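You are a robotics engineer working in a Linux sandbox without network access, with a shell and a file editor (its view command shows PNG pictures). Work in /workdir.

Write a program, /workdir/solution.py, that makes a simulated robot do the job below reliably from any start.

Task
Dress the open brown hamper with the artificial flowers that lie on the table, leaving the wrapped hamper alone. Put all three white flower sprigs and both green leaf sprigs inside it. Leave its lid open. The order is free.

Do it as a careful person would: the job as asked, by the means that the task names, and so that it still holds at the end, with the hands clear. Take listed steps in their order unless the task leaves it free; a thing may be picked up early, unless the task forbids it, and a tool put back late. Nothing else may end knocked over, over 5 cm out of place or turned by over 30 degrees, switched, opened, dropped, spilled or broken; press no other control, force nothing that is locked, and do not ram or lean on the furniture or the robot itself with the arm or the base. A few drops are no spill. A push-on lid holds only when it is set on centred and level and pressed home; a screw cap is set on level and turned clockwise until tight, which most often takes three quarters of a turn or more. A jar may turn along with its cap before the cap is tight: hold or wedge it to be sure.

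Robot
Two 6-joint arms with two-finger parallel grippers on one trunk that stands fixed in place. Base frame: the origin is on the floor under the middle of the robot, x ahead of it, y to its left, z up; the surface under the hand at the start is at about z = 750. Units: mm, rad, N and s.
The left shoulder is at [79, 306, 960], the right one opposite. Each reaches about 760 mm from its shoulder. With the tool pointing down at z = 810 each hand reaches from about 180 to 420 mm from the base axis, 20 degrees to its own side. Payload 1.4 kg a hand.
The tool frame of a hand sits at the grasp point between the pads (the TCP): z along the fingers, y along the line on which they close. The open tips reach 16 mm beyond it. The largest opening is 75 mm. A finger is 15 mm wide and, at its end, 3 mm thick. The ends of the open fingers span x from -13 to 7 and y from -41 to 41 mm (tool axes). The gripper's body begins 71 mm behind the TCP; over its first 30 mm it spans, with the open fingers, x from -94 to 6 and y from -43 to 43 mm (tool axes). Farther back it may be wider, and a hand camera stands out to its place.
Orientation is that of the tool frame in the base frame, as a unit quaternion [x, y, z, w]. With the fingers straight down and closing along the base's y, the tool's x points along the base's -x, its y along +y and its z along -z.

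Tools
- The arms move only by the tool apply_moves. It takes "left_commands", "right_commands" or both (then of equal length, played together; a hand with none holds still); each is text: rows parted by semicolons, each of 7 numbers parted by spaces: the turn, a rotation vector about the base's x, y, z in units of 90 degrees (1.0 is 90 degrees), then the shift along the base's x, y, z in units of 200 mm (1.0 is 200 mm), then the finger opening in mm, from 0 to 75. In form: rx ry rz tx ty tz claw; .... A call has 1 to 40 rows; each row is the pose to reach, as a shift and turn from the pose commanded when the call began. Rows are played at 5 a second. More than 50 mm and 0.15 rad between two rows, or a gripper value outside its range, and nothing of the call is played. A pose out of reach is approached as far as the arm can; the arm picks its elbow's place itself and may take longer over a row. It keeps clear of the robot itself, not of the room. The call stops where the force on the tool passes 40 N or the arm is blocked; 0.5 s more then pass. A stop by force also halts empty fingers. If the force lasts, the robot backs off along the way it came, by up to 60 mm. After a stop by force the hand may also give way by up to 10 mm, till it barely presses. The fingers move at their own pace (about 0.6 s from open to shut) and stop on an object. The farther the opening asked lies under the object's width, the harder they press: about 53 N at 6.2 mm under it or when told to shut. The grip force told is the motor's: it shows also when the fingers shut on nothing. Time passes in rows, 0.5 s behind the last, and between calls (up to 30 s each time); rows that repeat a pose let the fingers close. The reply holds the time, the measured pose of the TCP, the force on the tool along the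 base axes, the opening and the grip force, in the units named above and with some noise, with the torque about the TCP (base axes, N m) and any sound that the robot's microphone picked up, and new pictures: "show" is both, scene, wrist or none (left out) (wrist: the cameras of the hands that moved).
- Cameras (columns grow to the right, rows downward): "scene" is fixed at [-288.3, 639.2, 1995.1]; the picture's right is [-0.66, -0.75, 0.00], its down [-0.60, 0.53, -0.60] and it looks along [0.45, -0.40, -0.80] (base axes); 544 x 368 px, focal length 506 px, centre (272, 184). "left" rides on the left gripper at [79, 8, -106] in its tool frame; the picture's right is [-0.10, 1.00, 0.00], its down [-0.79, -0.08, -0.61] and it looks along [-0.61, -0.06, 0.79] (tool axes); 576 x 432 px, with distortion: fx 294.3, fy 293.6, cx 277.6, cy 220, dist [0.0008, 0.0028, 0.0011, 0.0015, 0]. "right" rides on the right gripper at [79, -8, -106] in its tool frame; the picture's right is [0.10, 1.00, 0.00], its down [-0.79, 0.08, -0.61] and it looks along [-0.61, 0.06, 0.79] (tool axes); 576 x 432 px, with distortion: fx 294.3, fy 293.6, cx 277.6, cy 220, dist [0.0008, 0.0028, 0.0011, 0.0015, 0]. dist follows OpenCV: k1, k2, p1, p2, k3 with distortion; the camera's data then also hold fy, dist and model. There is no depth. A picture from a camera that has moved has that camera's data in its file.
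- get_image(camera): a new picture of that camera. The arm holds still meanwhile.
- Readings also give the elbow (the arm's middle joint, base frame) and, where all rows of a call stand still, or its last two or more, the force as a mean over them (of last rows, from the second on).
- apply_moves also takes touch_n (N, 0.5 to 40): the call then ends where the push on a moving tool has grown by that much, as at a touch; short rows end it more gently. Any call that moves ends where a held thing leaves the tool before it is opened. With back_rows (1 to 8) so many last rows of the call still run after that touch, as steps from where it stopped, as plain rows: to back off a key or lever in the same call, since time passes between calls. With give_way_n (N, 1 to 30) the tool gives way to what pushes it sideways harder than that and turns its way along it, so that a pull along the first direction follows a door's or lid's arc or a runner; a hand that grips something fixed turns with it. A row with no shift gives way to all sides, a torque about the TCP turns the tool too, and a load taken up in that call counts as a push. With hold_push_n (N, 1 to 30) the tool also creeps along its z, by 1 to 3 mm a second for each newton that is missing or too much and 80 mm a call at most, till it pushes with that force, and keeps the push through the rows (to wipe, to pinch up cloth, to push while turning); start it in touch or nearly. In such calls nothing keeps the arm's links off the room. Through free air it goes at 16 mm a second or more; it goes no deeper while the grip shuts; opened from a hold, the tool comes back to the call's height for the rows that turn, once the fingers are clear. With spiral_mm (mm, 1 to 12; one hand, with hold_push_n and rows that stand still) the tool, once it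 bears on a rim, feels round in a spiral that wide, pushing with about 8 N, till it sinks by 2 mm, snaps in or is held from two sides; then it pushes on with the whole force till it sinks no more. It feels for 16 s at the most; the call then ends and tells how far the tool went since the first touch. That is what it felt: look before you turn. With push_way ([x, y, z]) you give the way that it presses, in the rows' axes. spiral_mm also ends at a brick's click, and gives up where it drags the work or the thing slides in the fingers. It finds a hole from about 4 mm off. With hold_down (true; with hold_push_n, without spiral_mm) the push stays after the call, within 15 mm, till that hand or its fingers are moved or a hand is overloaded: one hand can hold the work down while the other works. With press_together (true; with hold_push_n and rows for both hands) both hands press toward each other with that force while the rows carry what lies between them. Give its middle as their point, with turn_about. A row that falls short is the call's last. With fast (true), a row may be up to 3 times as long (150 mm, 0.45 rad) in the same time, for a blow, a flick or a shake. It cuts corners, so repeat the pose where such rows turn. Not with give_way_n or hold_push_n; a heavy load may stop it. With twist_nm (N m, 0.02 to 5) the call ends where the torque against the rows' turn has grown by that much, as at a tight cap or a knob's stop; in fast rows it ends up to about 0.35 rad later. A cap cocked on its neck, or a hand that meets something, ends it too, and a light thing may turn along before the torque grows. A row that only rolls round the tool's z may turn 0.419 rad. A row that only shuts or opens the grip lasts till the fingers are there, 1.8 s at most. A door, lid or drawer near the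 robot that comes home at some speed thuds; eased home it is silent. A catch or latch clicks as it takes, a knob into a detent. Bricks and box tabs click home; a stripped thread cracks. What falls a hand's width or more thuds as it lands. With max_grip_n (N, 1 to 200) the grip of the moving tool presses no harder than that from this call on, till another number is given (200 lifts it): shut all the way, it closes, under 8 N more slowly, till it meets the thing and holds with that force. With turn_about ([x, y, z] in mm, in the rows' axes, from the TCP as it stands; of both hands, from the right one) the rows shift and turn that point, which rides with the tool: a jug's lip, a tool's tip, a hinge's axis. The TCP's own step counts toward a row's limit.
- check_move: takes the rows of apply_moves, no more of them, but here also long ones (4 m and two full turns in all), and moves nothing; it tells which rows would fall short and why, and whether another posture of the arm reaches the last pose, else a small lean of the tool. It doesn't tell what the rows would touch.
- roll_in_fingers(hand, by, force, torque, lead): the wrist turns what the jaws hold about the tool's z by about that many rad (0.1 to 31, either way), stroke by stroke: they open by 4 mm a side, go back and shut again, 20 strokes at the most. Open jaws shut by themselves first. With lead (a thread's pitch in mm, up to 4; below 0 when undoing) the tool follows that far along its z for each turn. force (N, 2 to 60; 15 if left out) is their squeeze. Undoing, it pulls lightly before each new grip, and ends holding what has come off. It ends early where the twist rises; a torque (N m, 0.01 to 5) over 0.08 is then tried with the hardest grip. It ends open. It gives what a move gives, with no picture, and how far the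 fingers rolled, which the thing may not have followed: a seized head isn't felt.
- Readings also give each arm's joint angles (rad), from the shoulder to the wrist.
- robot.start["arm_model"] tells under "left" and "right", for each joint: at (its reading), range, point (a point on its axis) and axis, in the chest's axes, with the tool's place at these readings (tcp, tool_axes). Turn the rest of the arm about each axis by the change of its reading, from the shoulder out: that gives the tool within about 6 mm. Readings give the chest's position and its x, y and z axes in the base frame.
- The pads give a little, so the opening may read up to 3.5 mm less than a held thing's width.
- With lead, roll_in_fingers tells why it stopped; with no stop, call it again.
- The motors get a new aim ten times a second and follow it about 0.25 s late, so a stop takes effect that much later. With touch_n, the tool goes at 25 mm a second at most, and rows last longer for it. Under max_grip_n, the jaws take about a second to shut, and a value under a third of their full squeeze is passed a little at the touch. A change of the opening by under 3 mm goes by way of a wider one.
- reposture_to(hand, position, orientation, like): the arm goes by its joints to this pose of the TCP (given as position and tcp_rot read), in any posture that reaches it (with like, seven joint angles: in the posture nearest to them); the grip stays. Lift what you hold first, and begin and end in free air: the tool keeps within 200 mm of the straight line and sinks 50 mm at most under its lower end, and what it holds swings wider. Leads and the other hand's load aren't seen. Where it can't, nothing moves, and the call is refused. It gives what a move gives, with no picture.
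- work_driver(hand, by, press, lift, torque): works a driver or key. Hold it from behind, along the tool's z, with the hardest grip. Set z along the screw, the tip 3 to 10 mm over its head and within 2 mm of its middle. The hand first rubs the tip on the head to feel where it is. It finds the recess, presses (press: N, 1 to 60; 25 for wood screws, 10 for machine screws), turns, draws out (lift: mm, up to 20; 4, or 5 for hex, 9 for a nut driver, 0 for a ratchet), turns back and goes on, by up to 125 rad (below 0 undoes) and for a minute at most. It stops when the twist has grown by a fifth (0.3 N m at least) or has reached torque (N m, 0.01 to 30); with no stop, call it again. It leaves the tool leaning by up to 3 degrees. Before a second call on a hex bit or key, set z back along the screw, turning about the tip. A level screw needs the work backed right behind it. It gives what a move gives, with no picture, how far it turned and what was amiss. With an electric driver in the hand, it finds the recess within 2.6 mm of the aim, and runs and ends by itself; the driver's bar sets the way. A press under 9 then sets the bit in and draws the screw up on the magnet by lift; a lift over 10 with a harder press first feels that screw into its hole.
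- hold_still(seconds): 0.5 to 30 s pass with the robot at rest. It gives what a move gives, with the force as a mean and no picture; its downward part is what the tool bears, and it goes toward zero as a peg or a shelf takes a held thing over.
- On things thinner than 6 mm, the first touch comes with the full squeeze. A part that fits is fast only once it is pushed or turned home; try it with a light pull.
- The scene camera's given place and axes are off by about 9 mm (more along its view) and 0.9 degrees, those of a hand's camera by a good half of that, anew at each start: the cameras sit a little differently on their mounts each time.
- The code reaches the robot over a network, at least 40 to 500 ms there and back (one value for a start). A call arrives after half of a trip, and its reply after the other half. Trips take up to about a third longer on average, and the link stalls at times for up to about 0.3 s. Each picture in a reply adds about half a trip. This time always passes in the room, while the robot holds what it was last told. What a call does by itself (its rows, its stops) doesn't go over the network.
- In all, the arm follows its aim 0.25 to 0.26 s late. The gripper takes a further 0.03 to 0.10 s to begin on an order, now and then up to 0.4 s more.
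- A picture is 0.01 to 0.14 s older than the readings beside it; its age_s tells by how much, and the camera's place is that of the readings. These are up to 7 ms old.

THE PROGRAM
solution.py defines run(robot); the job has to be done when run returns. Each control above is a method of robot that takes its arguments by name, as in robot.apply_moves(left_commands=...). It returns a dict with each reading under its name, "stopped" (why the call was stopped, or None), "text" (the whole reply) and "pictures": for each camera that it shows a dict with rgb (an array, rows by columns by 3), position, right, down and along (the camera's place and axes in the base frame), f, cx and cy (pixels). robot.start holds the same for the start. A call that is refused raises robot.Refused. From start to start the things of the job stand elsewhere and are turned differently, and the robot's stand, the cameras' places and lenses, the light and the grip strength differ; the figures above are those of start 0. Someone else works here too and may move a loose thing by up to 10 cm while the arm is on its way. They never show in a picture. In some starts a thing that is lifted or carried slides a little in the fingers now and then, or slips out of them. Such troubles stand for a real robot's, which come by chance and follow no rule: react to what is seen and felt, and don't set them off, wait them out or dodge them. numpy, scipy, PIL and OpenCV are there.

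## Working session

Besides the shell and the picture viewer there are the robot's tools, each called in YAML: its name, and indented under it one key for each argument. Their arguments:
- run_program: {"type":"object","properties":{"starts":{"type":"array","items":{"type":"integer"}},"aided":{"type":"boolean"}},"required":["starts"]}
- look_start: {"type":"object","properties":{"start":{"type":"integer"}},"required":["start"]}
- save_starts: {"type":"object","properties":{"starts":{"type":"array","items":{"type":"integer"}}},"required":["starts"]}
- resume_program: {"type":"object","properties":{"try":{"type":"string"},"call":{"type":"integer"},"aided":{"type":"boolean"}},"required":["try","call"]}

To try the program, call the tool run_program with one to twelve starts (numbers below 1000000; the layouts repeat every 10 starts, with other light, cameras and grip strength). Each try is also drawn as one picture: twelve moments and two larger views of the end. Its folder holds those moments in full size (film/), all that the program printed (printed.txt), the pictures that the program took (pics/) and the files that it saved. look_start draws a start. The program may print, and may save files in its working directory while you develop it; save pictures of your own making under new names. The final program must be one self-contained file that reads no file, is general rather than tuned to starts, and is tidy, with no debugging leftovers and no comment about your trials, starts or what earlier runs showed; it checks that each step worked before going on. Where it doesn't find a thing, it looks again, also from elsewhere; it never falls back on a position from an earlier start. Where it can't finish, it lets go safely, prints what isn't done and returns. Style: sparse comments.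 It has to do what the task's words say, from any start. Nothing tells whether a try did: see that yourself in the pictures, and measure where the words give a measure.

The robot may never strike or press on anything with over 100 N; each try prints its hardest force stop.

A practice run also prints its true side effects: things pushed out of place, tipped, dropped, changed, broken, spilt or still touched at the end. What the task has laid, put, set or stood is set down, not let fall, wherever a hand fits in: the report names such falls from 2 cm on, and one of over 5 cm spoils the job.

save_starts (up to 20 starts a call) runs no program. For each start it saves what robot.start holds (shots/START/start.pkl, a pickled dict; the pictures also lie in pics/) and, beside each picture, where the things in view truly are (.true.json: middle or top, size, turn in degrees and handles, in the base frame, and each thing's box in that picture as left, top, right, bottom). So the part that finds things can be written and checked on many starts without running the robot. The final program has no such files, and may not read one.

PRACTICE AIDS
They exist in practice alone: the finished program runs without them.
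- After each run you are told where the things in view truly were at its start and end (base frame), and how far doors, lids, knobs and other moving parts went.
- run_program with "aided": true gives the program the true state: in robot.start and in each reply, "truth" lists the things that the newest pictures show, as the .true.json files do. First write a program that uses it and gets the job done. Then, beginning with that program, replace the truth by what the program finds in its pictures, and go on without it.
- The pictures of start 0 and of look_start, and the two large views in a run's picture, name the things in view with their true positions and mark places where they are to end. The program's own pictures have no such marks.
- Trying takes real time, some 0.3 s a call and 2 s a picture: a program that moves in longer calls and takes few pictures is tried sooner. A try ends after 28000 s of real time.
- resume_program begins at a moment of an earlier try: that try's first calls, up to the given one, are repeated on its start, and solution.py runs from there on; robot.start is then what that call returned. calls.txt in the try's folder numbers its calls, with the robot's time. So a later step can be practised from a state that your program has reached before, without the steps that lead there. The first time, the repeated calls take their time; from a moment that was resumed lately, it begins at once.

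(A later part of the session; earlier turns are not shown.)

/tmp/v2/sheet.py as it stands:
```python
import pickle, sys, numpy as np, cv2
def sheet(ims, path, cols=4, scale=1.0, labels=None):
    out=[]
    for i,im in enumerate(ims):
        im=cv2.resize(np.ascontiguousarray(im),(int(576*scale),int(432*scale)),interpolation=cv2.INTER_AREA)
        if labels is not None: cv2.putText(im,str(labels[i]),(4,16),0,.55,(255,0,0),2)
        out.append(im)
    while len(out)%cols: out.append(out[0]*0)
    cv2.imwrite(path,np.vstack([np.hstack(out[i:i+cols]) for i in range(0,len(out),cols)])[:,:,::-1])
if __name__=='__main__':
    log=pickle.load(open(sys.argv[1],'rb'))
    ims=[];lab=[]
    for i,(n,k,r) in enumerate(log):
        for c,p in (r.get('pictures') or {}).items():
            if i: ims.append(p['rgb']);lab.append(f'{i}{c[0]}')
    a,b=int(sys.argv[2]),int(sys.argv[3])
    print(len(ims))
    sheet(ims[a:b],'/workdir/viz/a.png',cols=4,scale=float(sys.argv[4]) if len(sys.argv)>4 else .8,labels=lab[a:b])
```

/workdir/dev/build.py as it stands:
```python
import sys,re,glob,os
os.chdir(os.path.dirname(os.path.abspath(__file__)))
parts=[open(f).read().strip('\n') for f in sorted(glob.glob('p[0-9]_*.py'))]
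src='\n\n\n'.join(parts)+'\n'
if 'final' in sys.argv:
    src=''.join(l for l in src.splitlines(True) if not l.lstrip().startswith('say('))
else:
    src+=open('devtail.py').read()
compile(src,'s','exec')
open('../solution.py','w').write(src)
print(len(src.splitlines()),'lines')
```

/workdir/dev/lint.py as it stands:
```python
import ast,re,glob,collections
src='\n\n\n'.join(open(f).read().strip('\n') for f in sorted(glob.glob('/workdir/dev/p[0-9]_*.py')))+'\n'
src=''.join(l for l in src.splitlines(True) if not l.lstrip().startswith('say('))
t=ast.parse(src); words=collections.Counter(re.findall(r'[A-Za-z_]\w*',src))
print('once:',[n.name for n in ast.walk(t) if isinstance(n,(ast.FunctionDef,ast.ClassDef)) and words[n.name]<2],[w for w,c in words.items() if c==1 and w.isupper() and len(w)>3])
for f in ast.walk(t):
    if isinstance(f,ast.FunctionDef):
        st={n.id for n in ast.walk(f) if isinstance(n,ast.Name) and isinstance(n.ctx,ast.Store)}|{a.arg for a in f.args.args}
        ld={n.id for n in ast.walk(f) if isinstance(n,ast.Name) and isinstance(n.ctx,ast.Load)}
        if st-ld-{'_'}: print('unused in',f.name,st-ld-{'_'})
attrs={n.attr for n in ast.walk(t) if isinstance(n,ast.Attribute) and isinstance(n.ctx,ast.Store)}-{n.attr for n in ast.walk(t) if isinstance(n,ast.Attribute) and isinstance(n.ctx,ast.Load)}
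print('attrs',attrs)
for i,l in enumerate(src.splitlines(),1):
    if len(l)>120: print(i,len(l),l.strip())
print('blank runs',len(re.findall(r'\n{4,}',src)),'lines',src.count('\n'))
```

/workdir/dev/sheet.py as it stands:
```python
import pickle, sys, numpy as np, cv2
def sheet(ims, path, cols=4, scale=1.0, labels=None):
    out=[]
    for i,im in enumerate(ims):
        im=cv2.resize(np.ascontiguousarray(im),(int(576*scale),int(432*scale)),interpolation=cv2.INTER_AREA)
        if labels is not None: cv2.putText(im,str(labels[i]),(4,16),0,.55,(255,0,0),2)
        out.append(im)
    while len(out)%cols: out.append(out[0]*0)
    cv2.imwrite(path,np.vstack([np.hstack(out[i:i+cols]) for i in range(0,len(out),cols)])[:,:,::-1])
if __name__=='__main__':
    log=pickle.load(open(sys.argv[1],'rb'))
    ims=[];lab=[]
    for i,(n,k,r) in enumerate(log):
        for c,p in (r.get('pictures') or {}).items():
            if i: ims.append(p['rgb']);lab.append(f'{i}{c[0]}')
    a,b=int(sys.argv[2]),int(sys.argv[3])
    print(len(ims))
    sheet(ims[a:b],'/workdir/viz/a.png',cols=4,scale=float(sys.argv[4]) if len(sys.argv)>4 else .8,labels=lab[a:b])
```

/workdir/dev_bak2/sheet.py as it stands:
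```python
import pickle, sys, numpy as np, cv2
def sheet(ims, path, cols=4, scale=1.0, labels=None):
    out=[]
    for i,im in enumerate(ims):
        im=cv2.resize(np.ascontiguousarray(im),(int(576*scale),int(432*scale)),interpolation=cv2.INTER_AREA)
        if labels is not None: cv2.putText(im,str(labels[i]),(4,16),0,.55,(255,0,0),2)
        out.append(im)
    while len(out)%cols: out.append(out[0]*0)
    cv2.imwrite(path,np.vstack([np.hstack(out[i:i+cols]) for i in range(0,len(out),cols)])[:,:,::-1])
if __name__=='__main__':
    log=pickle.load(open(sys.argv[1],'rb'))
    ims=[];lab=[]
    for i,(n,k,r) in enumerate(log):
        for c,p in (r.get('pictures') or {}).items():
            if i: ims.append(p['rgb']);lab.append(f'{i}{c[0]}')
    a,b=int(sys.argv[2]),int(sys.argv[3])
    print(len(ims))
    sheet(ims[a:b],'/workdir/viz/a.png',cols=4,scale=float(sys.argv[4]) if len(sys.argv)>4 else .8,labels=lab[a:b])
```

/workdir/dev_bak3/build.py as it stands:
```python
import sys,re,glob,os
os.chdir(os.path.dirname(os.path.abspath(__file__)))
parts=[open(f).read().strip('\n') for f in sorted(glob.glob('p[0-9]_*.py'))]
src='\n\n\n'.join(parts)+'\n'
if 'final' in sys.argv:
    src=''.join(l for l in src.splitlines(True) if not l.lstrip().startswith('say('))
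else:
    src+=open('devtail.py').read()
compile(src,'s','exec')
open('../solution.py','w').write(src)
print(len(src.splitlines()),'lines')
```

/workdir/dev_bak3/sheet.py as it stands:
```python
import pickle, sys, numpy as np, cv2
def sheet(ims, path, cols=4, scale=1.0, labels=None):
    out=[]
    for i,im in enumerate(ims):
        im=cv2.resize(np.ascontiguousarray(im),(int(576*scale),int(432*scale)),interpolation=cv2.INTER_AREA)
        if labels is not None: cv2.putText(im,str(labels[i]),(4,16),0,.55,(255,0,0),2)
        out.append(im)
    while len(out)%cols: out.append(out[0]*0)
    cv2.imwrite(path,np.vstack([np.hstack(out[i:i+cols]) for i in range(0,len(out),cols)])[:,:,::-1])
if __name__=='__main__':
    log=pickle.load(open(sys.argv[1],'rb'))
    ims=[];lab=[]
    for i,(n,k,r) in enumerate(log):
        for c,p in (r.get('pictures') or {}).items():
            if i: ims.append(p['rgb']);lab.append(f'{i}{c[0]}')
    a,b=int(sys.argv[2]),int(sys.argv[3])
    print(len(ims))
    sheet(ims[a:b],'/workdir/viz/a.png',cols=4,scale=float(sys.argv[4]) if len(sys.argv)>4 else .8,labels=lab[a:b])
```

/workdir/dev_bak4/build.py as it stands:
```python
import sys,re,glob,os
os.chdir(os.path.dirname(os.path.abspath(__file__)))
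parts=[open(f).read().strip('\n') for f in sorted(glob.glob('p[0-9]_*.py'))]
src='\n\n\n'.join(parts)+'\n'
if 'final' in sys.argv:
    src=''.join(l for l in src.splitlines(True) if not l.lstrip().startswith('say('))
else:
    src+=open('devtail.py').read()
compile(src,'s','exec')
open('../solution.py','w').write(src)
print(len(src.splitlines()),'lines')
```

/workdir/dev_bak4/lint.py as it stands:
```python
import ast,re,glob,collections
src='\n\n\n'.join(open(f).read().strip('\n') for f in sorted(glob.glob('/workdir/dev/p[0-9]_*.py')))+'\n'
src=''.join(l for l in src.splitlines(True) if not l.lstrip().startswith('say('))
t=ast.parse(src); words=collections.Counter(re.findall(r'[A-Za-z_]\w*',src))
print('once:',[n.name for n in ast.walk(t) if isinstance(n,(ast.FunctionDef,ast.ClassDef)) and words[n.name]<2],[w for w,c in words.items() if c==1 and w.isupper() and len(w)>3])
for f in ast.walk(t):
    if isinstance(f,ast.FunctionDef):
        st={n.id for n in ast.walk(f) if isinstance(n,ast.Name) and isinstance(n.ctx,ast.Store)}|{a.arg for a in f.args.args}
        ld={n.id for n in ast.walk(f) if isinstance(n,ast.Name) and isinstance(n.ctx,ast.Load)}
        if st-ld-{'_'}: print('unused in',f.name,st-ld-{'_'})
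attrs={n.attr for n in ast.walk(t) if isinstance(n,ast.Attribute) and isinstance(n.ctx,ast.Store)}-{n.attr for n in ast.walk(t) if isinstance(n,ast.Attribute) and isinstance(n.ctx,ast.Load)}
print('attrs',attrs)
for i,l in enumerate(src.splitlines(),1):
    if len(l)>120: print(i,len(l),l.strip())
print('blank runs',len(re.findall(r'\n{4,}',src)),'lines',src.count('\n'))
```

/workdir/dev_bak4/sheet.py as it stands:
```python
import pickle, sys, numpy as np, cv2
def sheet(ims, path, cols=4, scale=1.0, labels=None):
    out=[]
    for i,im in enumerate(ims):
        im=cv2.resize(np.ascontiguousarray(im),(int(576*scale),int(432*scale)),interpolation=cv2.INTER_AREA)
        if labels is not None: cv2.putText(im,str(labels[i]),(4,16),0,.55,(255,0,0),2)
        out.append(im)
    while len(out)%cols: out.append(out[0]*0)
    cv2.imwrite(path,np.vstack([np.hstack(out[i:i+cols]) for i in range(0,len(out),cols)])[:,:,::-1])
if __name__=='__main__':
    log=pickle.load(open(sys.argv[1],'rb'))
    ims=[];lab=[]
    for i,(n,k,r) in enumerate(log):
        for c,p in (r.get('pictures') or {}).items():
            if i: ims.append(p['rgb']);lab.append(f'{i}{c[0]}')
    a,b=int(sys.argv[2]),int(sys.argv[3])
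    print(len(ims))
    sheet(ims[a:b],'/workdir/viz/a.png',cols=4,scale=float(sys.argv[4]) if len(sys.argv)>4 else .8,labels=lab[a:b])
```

```bash
cd /workdir/dev; grep -n "HP *=" -A4 fit0.py mock.py lib.py | head -30; cat batch.py; grep -n "SH *=\|TS *=\|BOXES *=" -A3 mock.py | head -30
```

```text
fit0.py:4:HP={0:(304,102,-169),1:(398,138,-153),2:(400,134,-177),3:(453,121,93),4:(422,-1,-27),5:(467,49,-145),6:(453,45,-166),7:(445,81,-122),8:(391,136,-161),9:(423,13,-154)}
fit0.py-5-V=[]
fit0.py-6-def add(r,c,s,st=None):
fit0.py-7-    pic=r['pictures'][c];st=st or r
fit0.py-8-    occ=np.zeros(pic['rgb'].shape[:2],bool) if c=='scene' else fingers(pic,np.array(st[c+'_position']),Rot.from_quat(st[c+'_tcp_rot']).as_matrix(),st[c+'_grip_width'])
--
mock.py:8:HP={0:(304,102,-169),1:(398,138,-153),2:(400,134,-177),3:(453,121,93),4:(422,-1,-27),5:(467,49,-145),6:(453,45,-166),7:(445,81,-122),8:(391,136,-161),9:(423,13,-154)}
mock.py-9-SH={0:(0,0),1:(50,0),2:(50,0),3:(50,50),4:(100,-50),5:(150,0),6:(150,0),7:(100,-50),8:(50,0),9:(100,-50)}
mock.py-10-TS=(((378,400),48,182,127,1),((400,352),-90,159,120,1),((340,-252),-3,180,135,1),((356,-150),-90,167,128,0),((419,-289),4,212,160,0))
mock.py-11-BOXES=dict(organiser=((525,270,750),(720,440,1050)),wrapped=((520,-330,750),(720,-80,930)),tin=((455,-510,750),(535,-430,860)),jar=((460,-590,750),(530,-520,855)))
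mock.py-12-class Refused(Exception): pass
--
lib.py:7:HP={0:(304,102,-169),1:(398,138,-153),2:(400,134,-177),3:(453,121,93),4:(422,-1,-27),5:(467,49,-145),6:(453,45,-166),7:(445,81,-122),8:(391,136,-161),9:(423,13,-154)}
lib.py-8-SH={0:(0,0),1:(50,0),2:(50,0),3:(50,50),4:(100,-50),5:(150,0),6:(150,0),7:(100,-50),8:(50,0),9:(100,-50)}
lib.py-9-TS=(((378,400),48,182),((400,352),-90,159),((340,-252),-3,180),((356,-150),-90,167),((419,-289),4,212))
lib.py-10-def load(s): return pickle.load(open(f'/workdir/shots/{s}/start.pkl','rb'))
lib.py-11-def herr(p,s):
import sys
from mock import *
import mock
rng=np.random.default_rng(int(sys.argv[1]))
for k in range(int(sys.argv[2])):
    lay=int(rng.integers(10))
    for _ in range(1000):
        sh=SH[lay]; h=(int(rng.uniform(290,370)+sh[0]),int(rng.uniform(20,140)+sh[1]),int(rng.uniform(-180,180)))
        pose=np.array([h[0],h[1],np.radians(h[2])])
        P=np.vstack([np.r_[c,TABLE+3]+np.r_[sh,0]+np.linspace(-L/2,L/2,9)[:,None]*heading(np.radians(y-90)) for c,y,L,_,_ in TS])
        H=from_hamper(pose,HULL)
        ok=hamper_distance(pose,P).min()>20 and not in_hamper(pose,P).any() and from_hamper(pose,BODY_HULL)[:,0].min()>175+sh[0]
        ok&=all(box_distance(H-(np.array(lo)+hi)/2-np.r_[sh,0],(np.array(hi)-lo)/2).min()>5 for lo,hi in BOXES.values())
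        st=pickle.load(open(f'/workdir/shots/{lay}/start.pkl','rb')) if ok else None
        if ok:
            for hand in HANDS:
                C,r,_=arm_balls(hand,inverse(hand,*read_pose(st,hand)),hand_balls(75)); ok&=(hamper_distance(pose,C)-r).min()>20
        if ok: break
    trial(lay,int(rng.integers(1000)),hamper=h,quiet=True)
9:SH={0:(0,0),1:(50,0),2:(50,0),3:(50,50),4:(100,-50),5:(150,0),6:(150,0),7:(100,-50),8:(50,0),9:(100,-50)}
10:TS=(((378,400),48,182,127,1),((400,352),-90,159,120,1),((340,-252),-3,180,135,1),((356,-150),-90,167,128,0),((419,-289),4,212,160,0))
11:BOXES=dict(organiser=((525,270,750),(720,440,1050)),wrapped=((520,-330,750),(720,-80,930)),tin=((455,-510,750),(535,-430,860)),jar=((460,-590,750),(530,-520,855)))
12-class Refused(Exception): pass
13-class Mock:
14-    Refused=Refused
```

View /workdir/start0/pics/000_scene.png

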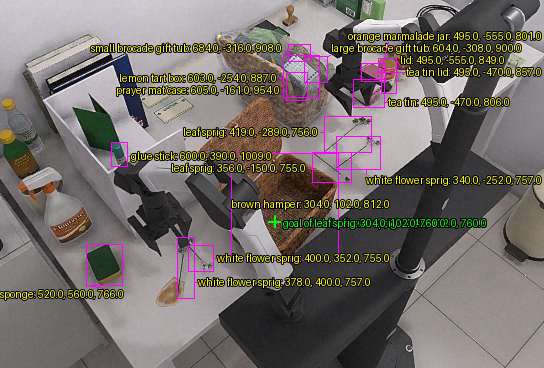

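```bash
cd /workdir/dev; export OMP_NUM_THREADS=1; python3 build.py final; python3 lint.py; awk 'length>120' ../solution.py | wc -l; wc -l ../solution.py; cp ../solution.py final_v5.txt; cp ../solution.py /tmp/final_v5.py; grep -n "say(" ../solution.py | head
```

```text
1426 lines
once: ['__getitem__'] ['MORPH_ELLIPSE', 'INTER_AREA', 'WARP_INVERSE_MAP']
attrs set()
blank runs 0 lines 1426
0
1426 ../solution.py
```

run_program:
  starts: [40013,40127,40234,40341,40450]

```text
start 40013: the program ran to its end; ended at 348 s after 95 calls; force stops 0; side effects: none; picture: runs/031_start40013/film.png
truly, at the start (base frame, mm): white flower sprig middle [428.0, 450.0, 757.0], turned 48.0 degrees; brown hamper middle [453.0, 121.0, 812.0], turned 93.0 degrees; white flower sprig middle [450.0, 402.0, 755.0], turned -90.0 degrees; white flower sprig middle [390.0, -202.0, 757.0], turned -3.0 degrees; leaf sprig middle [406.0, -100.0, 755.0], turned -90.0 degrees; leaf sprig middle [469.0, -239.0, 756.0], turned 4.0 degrees; tea tin lid middle [545.0, -420.0, 857.0], turned -90.0 degrees; tea tin middle [545.0, -420.0, 806.0], turned -90.0 degrees; lid middle [545.0, -505.0, 849.0], turned -90.0 degrees; large brocade gift tub middle [654.0, -258.0, 900.0], turned 7.0 degrees; orange marmalade jar middle [545.0, -505.0, 801.0], turned -90.0 degrees; lemon tart box middle [653.0, -204.0, 887.0], turned 5.0 degrees; sponge middle [570.0, 610.0, 766.0]; brown hamper lid middle [460.0, -13.0, 971.0], turned to 110.0 degrees (shut 0.0, open 110.0); prayer mat case middle [655.0, -111.0, 954.0], turned 21.0 degrees; honey jar middle [545.0, -590.0, 798.0], turned -90.0 degrees
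truly, at the end (base frame, mm): white flower sprig middle [447.0, 87.0, 771.0], turned 104.0 degrees; brown hamper middle [453.0, 121.0, 812.0], turned 93.0 degrees; white flower sprig middle [480.0, 141.0, 768.0], turned -90.0 degrees; white flower sprig middle [458.0, 121.0, 764.0], turned -112.0 degrees; leaf sprig middle [439.0, 156.0, 762.0], turned 66.0 degrees; leaf sprig middle [467.0, 116.0, 772.0], turned -108.0 degrees; tea tin lid middle [545.0, -420.0, 857.0], turned -90.0 degrees; lid middle [545.0, -505.0, 849.0], turned -90.0 degrees; lid middle [545.0, -590.0, 842.0], turned -90.0 degrees; tea tin middle [545.0, -420.0, 806.0], turned -90.0 degrees; orange marmalade jar middle [545.0, -505.0, 801.0], turned -90.0 degrees; honey jar middle [545.0, -590.0, 798.0], turned -90.0 degrees
truly, parts that move: brown hamper lid turns from 0 (shut) to 110 (open) degrees: 110 at the start, 110 to 110 on the way, 110 at the end; packed hamper lid turns from 0 (shut) to 110 (open) degrees: 109.5 at the start, 109.5 to 109.5 on the way, 109.5 at the end
Done: the sprigs are in the hamper

start 40127: the program ran to its end; ended at 340 s after 89 calls; force stops 0; side effects: none; picture: runs/031_start40127/film.png
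truly, at the start (base frame, mm): white flower sprig middle [478.0, 350.0, 757.0], turned 48.0 degrees; brown hamper middle [445.0, 81.0, 812.0], turned -122.0 degrees; white flower sprig middle [500.0, 302.0, 755.0], turned -90.0 degrees; white flower sprig middle [440.0, -302.0, 757.0], turned -3.0 degrees; leaf sprig middle [456.0, -200.0, 755.0], turned -90.0 degrees; leaf sprig middle [519.0, -339.0, 756.0], turned 4.0 degrees; brown hamper lid middle [516.0, 194.0, 971.0], turned to 110.0 degrees (shut 0.0, open 110.0); sponge middle [620.0, 510.0, 766.0]; tea tin lid middle [595.0, -520.0, 857.0], turned -90.0 degrees; tea tin middle [595.0, -520.0, 806.0], turned -90.0 degrees; tape dispenser middle [695.0, 275.0, 895.0], turned -90.0 degrees; glue stick middle [700.0, 340.0, 1009.0], turned -90.0 degrees; lid middle [595.0, -605.0, 849.0], turned -90.0 degrees; orange marmalade jar middle [595.0, -605.0, 801.0], turned -90.0 degrees; shrink film middle [776.0, -261.0, 903.0]; florist foam block middle [781.0, -291.0, 839.0], turned -81.0 degrees
truly, at the end (base frame, mm): white flower sprig middle [438.0, 56.0, 764.0], turned 63.0 degrees; brown hamper middle [445.0, 81.0, 812.0], turned -122.0 degrees; white flower sprig middle [438.0, 38.0, 763.0], turned -125.0 degrees; white flower sprig middle [462.0, 87.0, 764.0], turned -114.0 degrees; leaf sprig middle [438.0, 109.0, 779.0], turned 35.0 degrees; leaf sprig middle [459.0, 91.0, 770.0], turned -74.0 degrees; tea tin lid middle [595.0, -520.0, 857.0], turned -90.0 degrees; brown hamper lid middle [516.0, 194.0, 971.0], turned to 110.0 degrees (shut 0.0, open 110.0); tea tin middle [595.0, -520.0, 806.0], turned -90.0 degrees; lid middle [595.0, -605.0, 849.0], turned -90.0 degrees
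truly, parts that move: brown hamper lid turns from 0 (shut) to 110 (open) degrees: 110 at the start, 110 to 110 on the way, 110 at the end; packed hamper lid turns from 0 (shut) to 110 (open) degrees: 109.5 at the start, 109.5 to 109.5 on the way, 109.5 at the end
Done: the sprigs are in the hamper

start 40234: the program ran to its end; ended at 306 s after 85 calls; force stops 0; side effects: none; picture: runs/031_start40234/film.png
truly, at the start (base frame, mm): white flower sprig middle [478.0, 350.0, 757.0], turned 48.0 degrees; brown hamper middle [422.0, -1.0, 812.0], turned -27.0 degrees; white flower sprig middle [500.0, 302.0, 755.0], turned -90.0 degrees; white flower sprig middle [440.0, -302.0, 757.0], turned -3.0 degrees; leaf sprig middle [456.0, -200.0, 755.0], turned -90.0 degrees; leaf sprig middle [519.0, -339.0, 756.0], turned 4.0 degrees; brown hamper lid middle [303.0, 60.0, 971.0], turned to 110.0 degrees (shut 0.0, open 110.0); tea tin lid middle [595.0, -520.0, 857.0], turned -90.0 degrees; tape dispenser middle [695.0, 275.0, 895.0], turned -90.0 degrees; lemon tart box middle [703.0, -304.0, 887.0], turned 5.0 degrees; tea tin middle [595.0, -520.0, 806.0], turned -90.0 degrees; large brocade gift tub middle [704.0, -358.0, 900.0], turned 7.0 degrees; prayer mat case middle [705.0, -211.0, 954.0], turned 21.0 degrees; glue stick middle [700.0, 340.0, 1009.0], turned -90.0 degrees; sponge middle [620.0, 510.0, 766.0]; lid middle [595.0, -605.0, 849.0], turned -90.0 degrees
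truly, at the end (base frame, mm): white flower sprig middle [430.0, -30.0, 766.0], turned 154.0 degrees; brown hamper middle [422.0, -1.0, 812.0], turned -27.0 degrees; white flower sprig middle [401.0, 55.0, 762.0], turned -14.0 degrees; white flower sprig middle [431.0, 2.0, 764.0], turned 135.0 degrees; leaf sprig middle [418.0, 30.0, 762.0], turned -10.0 degrees; leaf sprig middle [447.0, 0.0, 767.0], turned 177.0 degrees; brown hamper lid middle [303.0, 60.0, 971.0], turned to 110.0 degrees (shut 0.0, open 110.0)
truly, parts that move: brown hamper lid turns from 0 (shut) to 110 (open) degrees: 110 at the start, 110 to 110 on the way, 110 at the end; packed hamper lid turns from 0 (shut) to 110 (open) degrees: 109.5 at the start, 109.5 to 109.5 on the way, 109.5 at the end; spray bottle trigger turns from 0 (shut) to 20 (open) degrees: -0 at the start, -0 to -0 on the way, -0 at the end
Done: the sprigs are in the hamper

start 40341: the program ran to its end; ended at 321 s after 88 calls; force stops 0; side effects: none; picture: runs/031_start40341/film.png
truly, at the start (base frame, mm): white flower sprig middle [428.0, 400.0, 757.0], turned 48.0 degrees; brown hamper middle [398.0, 138.0, 812.0], turned -153.0 degrees; white flower sprig middle [450.0, 352.0, 755.0], turned -90.0 degrees; white flower sprig middle [390.0, -252.0, 757.0], turned -3.0 degrees; leaf sprig middle [406.0, -150.0, 755.0], turned -90.0 degrees; leaf sprig middle [469.0, -289.0, 756.0], turned 4.0 degrees; tea tin lid middle [545.0, -470.0, 857.0], turned -90.0 degrees; tea tin middle [545.0, -470.0, 806.0], turned -90.0 degrees; large brocade gift tub middle [654.0, -308.0, 900.0], turned 7.0 degrees; lemon tart box middle [653.0, -254.0, 887.0], turned 5.0 degrees; sponge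 middle [570.0, 560.0, 766.0]; prayer mat case middle [655.0, -161.0, 954.0], turned 21.0 degrees; lid middle [545.0, -555.0, 849.0], turned -90.0 degrees; orange marmalade jar middle [545.0, -555.0, 801.0], turned -90.0 degrees; small brocade gift tub middle [734.0, -316.0, 908.0], turned 8.0 degrees; shrink film middle [726.0, -211.0, 903.0]
truly, at the end (base frame, mm): white flower sprig middle [417.0, 128.0, 764.0], turned 48.0 degrees; brown hamper middle [398.0, 138.0, 812.0], turned -153.0 degrees; white flower sprig middle [393.0, 114.0, 762.0], turned -172.0 degrees; white flower sprig middle [410.0, 160.0, 766.0], turned 18.0 degrees; leaf sprig middle [417.0, 177.0, 762.0], turned 11.0 degrees; tea tin lid middle [545.0, -470.0, 857.0], turned -90.0 degrees; lid middle [545.0, -555.0, 849.0], turned -90.0 degrees; tea tin middle [545.0, -470.0, 806.0], turned -90.0 degrees; orange marmalade jar middle [545.0, -555.0, 801.0], turned -90.0 degrees; lid middle [545.0, -640.0, 842.0], turned -90.0 degrees; brown hamper lid middle [518.0, 198.0, 971.0], turned to 110.0 degrees (shut 0.0, open 110.0)
truly, parts that move: brown hamper lid turns from 0 (shut) to 110 (open) degrees: 110 at the start, 110 to 110 on the way, 110 at the end; packed hamper lid turns from 0 (shut) to 110 (open) degrees: 109.5 at the start, 109.5 to 109.5 on the way, 109.5 at the end
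Done: the sprigs are in the hamper

start 40450: the program ran to its end; ended at 293 s after 85 calls; force stops 0; side effects: none; picture: runs/031_start40450/film.png
truly, at the start (base frame, mm): white flower sprig middle [378.0, 400.0, 757.0], turned 48.0 degrees; brown hamper middle [304.0, 102.0, 812.0], turned -169.0 degrees; white flower sprig middle [400.0, 352.0, 755.0], turned -90.0 degrees; white flower sprig middle [340.0, -252.0, 757.0], turned -3.0 degrees; leaf sprig middle [356.0, -150.0, 755.0], turned -90.0 degrees; leaf sprig middle [419.0, -289.0, 756.0], turned 4.0 degrees; tea tin lid middle [495.0, -470.0, 857.0], turned -90.0 degrees; large brocade gift tub middle [604.0, -308.0, 900.0], turned 7.0 degrees; lemon tart box middle [603.0, -254.0, 887.0], turned 5.0 degrees; tea tin middle [495.0, -470.0, 806.0], turned -90.0 degrees; sponge middle [520.0, 560.0, 766.0]; prayer mat case middle [605.0, -161.0, 954.0], turned 21.0 degrees; glue stick middle [600.0, 390.0, 1009.0], turned -90.0 degrees; lid middle [495.0, -555.0, 849.0], turned -90.0 degrees; small brocade gift tub middle [684.0, -316.0, 908.0], turned 8.0 degrees; orange marmalade jar middle [495.0, -555.0, 801.0], turned -90.0 degrees
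truly, at the end (base frame, mm): white flower sprig middle [321.0, 99.0, 773.0], turned 0.0 degrees; brown hamper middle [304.0, 102.0, 812.0], turned -169.0 degrees; white flower sprig middle [256.0, 61.0, 762.0], turned 20.0 degrees; white flower sprig middle [278.0, 113.0, 764.0], turned -155.0 degrees; leaf sprig middle [318.0, 141.0, 772.0], turned 21.0 degrees; leaf sprig middle [271.0, 99.0, 766.0], turned 164.0 degrees; tea tin lid middle [495.0, -470.0, 857.0], turned -90.0 degrees; lid middle [495.0, -555.0, 849.0], turned -90.0 degrees; tea tin middle [495.0, -470.0, 806.0], turned -90.0 degrees; orange marmalade jar middle [495.0, -555.0, 801.0], turned -90.0 degrees; lid middle [495.0, -640.0, 842.0], turned -90.0 degrees; honey jar middle [495.0, -640.0, 798.0], turned -90.0 degrees; brown hamper lid middle [436.0, 127.0, 971.0], turned to 110.0 degrees (shut 0.0, open 110.0); sponge middle [520.0, 560.0, 766.0]; glue stick middle [600.0, 390.0, 1009.0], turned -90.0 degrees; large brocade gift tub middle [604.0, -308.0, 900.0], turned 7.0 degrees
truly, parts that move: brown hamper lid turns from 0 (shut) to 110 (open) degrees: 110 at the start, 110 to 110 on the way, 110 at the end; packed hamper lid turns from 0 (shut) to 110 (open) degrees: 109.5 at the start, 109.5 to 109.5 on the way, 109.5 at the end
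Done: the sprigs are in the hamper
```

```bash
cd /workdir/dev; cat show.py; cat lastpics.py; ls ../runs/031_start40341/pics | tail -8
```

```text
import sys,glob
from sheet import *
from PIL import Image
d=sys.argv[1]; cols=int(sys.argv[2]); scale=float(sys.argv[3]); ims=[]; N=[]
for a in sys.argv[4:]:
    if '_start' in a: d=a; continue
    F=sorted(f for f in glob.glob(f'/workdir/runs/{d}/pics/*.png') if 'scene' not in f)
    f=F[int(a)] if a[0]=='-' else [f for f in F if int(f.split('/')[-1][:3])==int(a)][0]
    ims.append((255*(np.array(Image.open(f).convert('RGB'))/255.)**.8).astype(np.uint8)); N.append(d.split('start')[1]+' '+f.split('/')[-1][:-4])
sheet(ims,'/workdir/viz/a.png',cols=cols,scale=scale,labels=N)
import sys,glob,os,cv2,numpy as np
ims=[]
for d in sys.argv[1:]:
    fs=sorted(f for f in glob.glob(d+'/pics/*.png') if 'scene' not in f)
    im=cv2.imread(fs[-1]); im=(255*(im/255.)**.75).astype(np.uint8); im=cv2.resize(im,None,fx=1.3,fy=1.3,interpolation=cv2.INTER_CUBIC)
    cv2.putText(im,d+' '+os.path.basename(fs[-1]),(5,20),0,.6,(0,255,255),2); ims.append(im)
while len(ims)%2: ims.append(0*ims[0])
cv2.imwrite('/workdir/viz/a.png',np.vstack([np.hstack(ims[i:i+2]) for i in range(0,len(ims),2)]))
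094_right.json
094_right.png
101_right.json
101_right.png
101_scene.json
101_scene.png
106_right.json
106_right.png
```

View /workdir/runs/031_start40341/film.png

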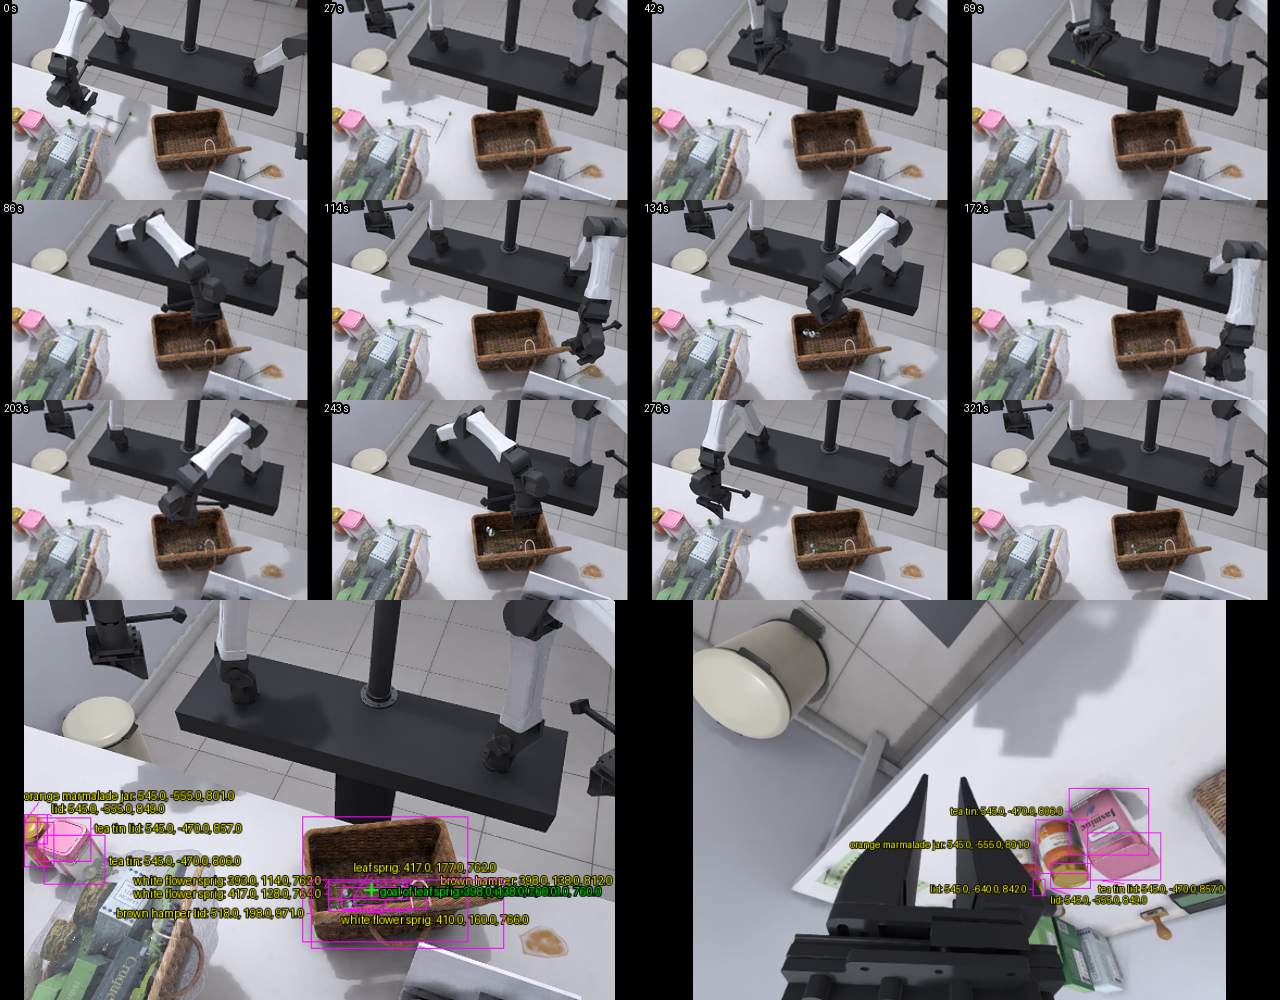

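```bash
cd /workdir/dev; python3 show.py 031_start40341 1 1.6 -1
```

```text
(no output)
```

View /workdir/viz/a.png

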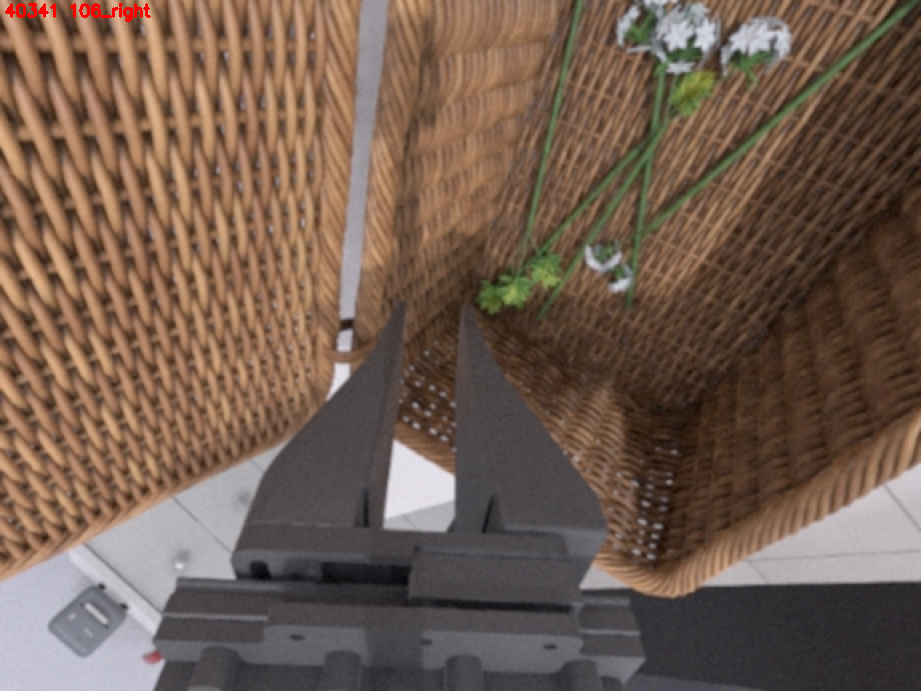

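run_program:
  starts: [40562,40675,40786,40898,40909]

```text
start 40562: the program ran to its end; ended at 293 s after 83 calls; force stops 0; side effects: none; picture: runs/032_start40562/film.png
truly, at the start (base frame, mm): white flower sprig middle [428.0, 400.0, 757.0], turned 48.0 degrees; brown hamper middle [400.0, 134.0, 812.0], turned -177.0 degrees; white flower sprig middle [450.0, 352.0, 755.0], turned -90.0 degrees; white flower sprig middle [390.0, -252.0, 757.0], turned -3.0 degrees; leaf sprig middle [406.0, -150.0, 755.0], turned -90.0 degrees; leaf sprig middle [469.0, -289.0, 756.0], turned 4.0 degrees; brown hamper lid middle [534.0, 141.0, 971.0], turned to 110.0 degrees (shut 0.0, open 110.0); tea tin lid middle [545.0, -470.0, 857.0], turned -90.0 degrees; tea tin middle [545.0, -470.0, 806.0], turned -90.0 degrees; tape dispenser middle [645.0, 325.0, 895.0], turned -90.0 degrees; prayer mat case middle [655.0, -161.0, 954.0], turned 21.0 degrees; lid middle [545.0, -555.0, 849.0], turned -90.0 degrees; orange marmalade jar middle [545.0, -555.0, 801.0], turned -90.0 degrees; glue stick middle [650.0, 390.0, 1009.0], turned -90.0 degrees; small brocade gift tub middle [734.0, -316.0, 908.0], turned 8.0 degrees; shrink film middle [726.0, -211.0, 903.0]
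truly, at the end (base frame, mm): white flower sprig middle [424.0, 126.0, 767.0], turned -16.0 degrees; brown hamper middle [400.0, 134.0, 812.0], turned -177.0 degrees; white flower sprig middle [390.0, 93.0, 772.0], turned -159.0 degrees; white flower sprig middle [443.0, 145.0, 764.0], turned 7.0 degrees; leaf sprig middle [414.0, 160.0, 762.0], turned -6.0 degrees; leaf sprig middle [428.0, 136.0, 770.0], turned -178.0 degrees; tea tin lid middle [545.0, -470.0, 857.0], turned -90.0 degrees; lid middle [545.0, -555.0, 849.0], turned -90.0 degrees; tea tin middle [545.0, -470.0, 806.0], turned -90.0 degrees; orange marmalade jar middle [545.0, -555.0, 801.0], turned -90.0 degrees; lid middle [545.0, -640.0, 842.0], turned -90.0 degrees
truly, parts that move: brown hamper lid turns from 0 (shut) to 110 (open) degrees: 110 at the start, 110 to 110 on the way, 110 at the end; packed hamper lid turns from 0 (shut) to 110 (open) degrees: 109.5 at the start, 109.5 to 109.5 on the way, 109.5 at the end; spray bottle trigger turns from 0 (shut) to 20 (open) degrees: -0 at the start, -0 to -0 on the way, -0 at the end
Done: the sprigs are in the hamper

start 40675: the program ran to its end; ended at 312 s after 84 calls; force stops 0; side effects: none; picture: runs/032_start40675/film.png
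truly, at the start (base frame, mm): white flower sprig middle [528.0, 400.0, 757.0], turned 48.0 degrees; brown hamper middle [467.0, 49.0, 812.0], turned -145.0 degrees; white flower sprig middle [550.0, 352.0, 755.0], turned -90.0 degrees; white flower sprig middle [490.0, -252.0, 757.0], turned -3.0 degrees; leaf sprig middle [506.0, -150.0, 755.0], turned -90.0 degrees; leaf sprig middle [569.0, -289.0, 756.0], turned 4.0 degrees; tea tin lid middle [645.0, -470.0, 857.0], turned -90.0 degrees; tea tin middle [645.0, -470.0, 806.0], turned -90.0 degrees; lid middle [645.0, -555.0, 849.0], turned -90.0 degrees; large brocade gift tub middle [754.0, -308.0, 900.0], turned 7.0 degrees; lemon tart box middle [753.0, -254.0, 887.0], turned 5.0 degrees; sponge middle [670.0, 560.0, 766.0]; orange marmalade jar middle [645.0, -555.0, 801.0], turned -90.0 degrees; prayer mat case middle [755.0, -161.0, 954.0], turned 21.0 degrees; honey jar middle [645.0, -640.0, 798.0], turned -90.0 degrees; shrink film middle [826.0, -211.0, 903.0]
truly, at the end (base frame, mm): white flower sprig middle [436.0, 31.0, 764.0], turned 47.0 degrees; brown hamper middle [467.0, 49.0, 812.0], turned -145.0 degrees; white flower sprig middle [444.0, 11.0, 770.0], turned -159.0 degrees; white flower sprig middle [487.0, 82.0, 764.0], turned -155.0 degrees; leaf sprig middle [470.0, 51.0, 762.0], turned 33.0 degrees; leaf sprig middle [518.0, 60.0, 766.0], turned -139.0 degrees
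truly, parts that move: brown hamper lid turns from 0 (shut) to 110 (open) degrees: 110 at the start, 110 to 110 on the way, 110 at the end; packed hamper lid turns from 0 (shut) to 110 (open) degrees: 109.5 at the start, 109.5 to 109.5 on the way, 109.5 at the end; spray bottle trigger turns from 0 (shut) to 20 (open) degrees: -0 at the start, -0 to -0 on the way, -0 at the end
Done: the sprigs are in the hamper

start 40786: the program ran to its end; ended at 299 s after 83 calls; force stops 0; side effects: none; picture: runs/032_start40786/film.png
truly, at the start (base frame, mm): white flower sprig middle [528.0, 400.0, 757.0], turned 48.0 degrees; brown hamper middle [453.0, 45.0, 812.0], turned -166.0 degrees; white flower sprig middle [550.0, 352.0, 755.0], turned -90.0 degrees; white flower sprig middle [490.0, -252.0, 757.0], turned -3.0 degrees; leaf sprig middle [506.0, -150.0, 755.0], turned -90.0 degrees; leaf sprig middle [569.0, -289.0, 756.0], turned 4.0 degrees; tea tin lid middle [645.0, -470.0, 857.0], turned -90.0 degrees; tea tin middle [645.0, -470.0, 806.0], turned -90.0 degrees; lid middle [645.0, -555.0, 849.0], turned -90.0 degrees; large brocade gift tub middle [754.0, -308.0, 900.0], turned 7.0 degrees; lemon tart box middle [753.0, -254.0, 887.0], turned 5.0 degrees; sponge middle [670.0, 560.0, 766.0]; orange marmalade jar middle [645.0, -555.0, 801.0], turned -90.0 degrees; prayer mat case middle [755.0, -161.0, 954.0], turned 21.0 degrees; lid middle [645.0, -640.0, 842.0], turned -90.0 degrees; honey jar middle [645.0, -640.0, 798.0], turned -90.0 degrees
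truly, at the end (base frame, mm): white flower sprig middle [456.0, 103.0, 764.0], turned 6.0 degrees; brown hamper middle [480.0, 98.0, 812.0], turned -172.0 degrees; white flower sprig middle [480.0, 73.0, 764.0], turned -160.0 degrees; white flower sprig middle [496.0, 106.0, 764.0], turned 17.0 degrees; leaf sprig middle [516.0, 118.0, 762.0], turned -177.0 degrees; leaf sprig middle [502.0, 102.0, 770.0], turned 53.0 degrees
truly, parts that move: brown hamper lid turns from 0 (shut) to 110 (open) degrees: 110 at the start, 110 to 110 on the way, 110 at the end; packed hamper lid turns from 0 (shut) to 110 (open) degrees: 109.5 at the start, 109.5 to 109.5 on the way, 109.5 at the end; spray bottle trigger turns from 0 (shut) to 20 (open) degrees: -0 at the start, -0 to -0 on the way, -0 at the end
Done: the sprigs are in the hamper

start 40898: the program ran to its end; ended at 315 s after 88 calls; force stops 0; side effects: none; picture: runs/032_start40898/film.png
truly, at the start (base frame, mm): white flower sprig middle [428.0, 400.0, 757.0], turned 48.0 degrees; brown hamper middle [391.0, 136.0, 812.0], turned -161.0 degrees; white flower sprig middle [450.0, 352.0, 755.0], turned -90.0 degrees; white flower sprig middle [390.0, -252.0, 757.0], turned -3.0 degrees; leaf sprig middle [406.0, -150.0, 755.0], turned -90.0 degrees; leaf sprig middle [469.0, -289.0, 756.0], turned 4.0 degrees; tea tin lid middle [545.0, -470.0, 857.0], turned -90.0 degrees; tea tin middle [545.0, -470.0, 806.0], turned -90.0 degrees; large brocade gift tub middle [654.0, -308.0, 900.0], turned 7.0 degrees; lemon tart box middle [653.0, -254.0, 887.0], turned 5.0 degrees; sponge middle [570.0, 560.0, 766.0]; lid middle [545.0, -555.0, 849.0], turned -90.0 degrees;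 orange marmalade jar middle [545.0, -555.0, 801.0], turned -90.0 degrees; small brocade gift tub middle [734.0, -316.0, 908.0], turned 8.0 degrees; shrink film middle [726.0, -211.0, 903.0]; florist foam block middle [731.0, -241.0, 839.0], turned -81.0 degrees
truly, at the end (base frame, mm): white flower sprig middle [383.0, 123.0, 764.0], turned 21.0 degrees; brown hamper middle [391.0, 136.0, 812.0], turned -161.0 degrees; white flower sprig middle [380.0, 108.0, 772.0], turned -156.0 degrees; leaf sprig middle [399.0, 174.0, 762.0], turned 7.0 degrees; leaf sprig middle [408.0, 148.0, 766.0], turned -138.0 degrees; tea tin lid middle [545.0, -470.0, 857.0], turned -90.0 degrees; lid middle [545.0, -555.0, 849.0], turned -90.0 degrees; tea tin middle [545.0, -470.0, 806.0], turned -90.0 degrees; orange marmalade jar middle [545.0, -555.0, 801.0], turned -90.0 degrees; lid middle [545.0, -640.0, 842.0], turned -90.0 degrees; brown hamper lid middle [518.0, 180.0, 971.0], turned to 110.0 degrees (shut 0.0, open 110.0)
truly, parts that move: brown hamper lid turns from 0 (shut) to 110 (open) degrees: 110 at the start, 110 to 110 on the way, 110 at the end; packed hamper lid turns from 0 (shut) to 110 (open) degrees: 109.5 at the start, 109.5 to 109.5 on the way, 109.5 at the end
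Done: the sprigs are in the hamper

start 40909: the program ran to its end; ended at 303 s after 81 calls; force stops 0; side effects: none; picture: runs/032_start40909/film.png
truly, at the start (base frame, mm): white flower sprig middle [478.0, 350.0, 757.0], turned 48.0 degrees; brown hamper middle [423.0, 13.0, 812.0], turned -154.0 degrees; white flower sprig middle [500.0, 302.0, 755.0], turned -90.0 degrees; white flower sprig middle [440.0, -302.0, 757.0], turned -3.0 degrees; leaf sprig middle [456.0, -200.0, 755.0], turned -90.0 degrees; leaf sprig middle [519.0, -339.0, 756.0], turned 4.0 degrees; brown hamper lid middle [544.0, 71.0, 971.0], turned to 110.0 degrees (shut 0.0, open 110.0); tea tin lid middle [595.0, -520.0, 857.0], turned -90.0 degrees; tape dispenser middle [695.0, 275.0, 895.0], turned -90.0 degrees; tea tin middle [595.0, -520.0, 806.0], turned -90.0 degrees; lemon tart box middle [703.0, -304.0, 887.0], turned 5.0 degrees; large brocade gift tub middle [704.0, -358.0, 900.0], turned 7.0 degrees; prayer mat case middle [705.0, -211.0, 954.0], turned 21.0 degrees; sponge middle [620.0, 510.0, 766.0]; glue stick middle [700.0, 340.0, 1009.0], turned -90.0 degrees; lid middle [595.0, -605.0, 849.0], turned -90.0 degrees
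truly, at the end (base frame, mm): white flower sprig middle [377.0, -12.0, 764.0], turned 47.0 degrees; brown hamper middle [423.0, 13.0, 812.0], turned -154.0 degrees; white flower sprig middle [398.0, -38.0, 770.0], turned -173.0 degrees; white flower sprig middle [456.0, 9.0, 764.0], turned 35.0 degrees; leaf sprig middle [434.0, -2.0, 762.0], turned -153.0 degrees; leaf sprig middle [420.0, 11.0, 765.0], turned -144.0 degrees; tea tin lid middle [595.0, -520.0, 857.0], turned -90.0 degrees
truly, parts that move: brown hamper lid turns from 0 (shut) to 110 (open) degrees: 110 at the start, 110 to 110 on the way, 110 at the end; packed hamper lid turns from 0 (shut) to 110 (open) degrees: 109.5 at the start, 109.5 to 109.5 on the way, 109.5 at the end; spray bottle trigger turns from 0 (shut) to 20 (open) degrees: -0 at the start, -0 to -0 on the way, -0 at the end
Done: the sprigs are in the hamper
```

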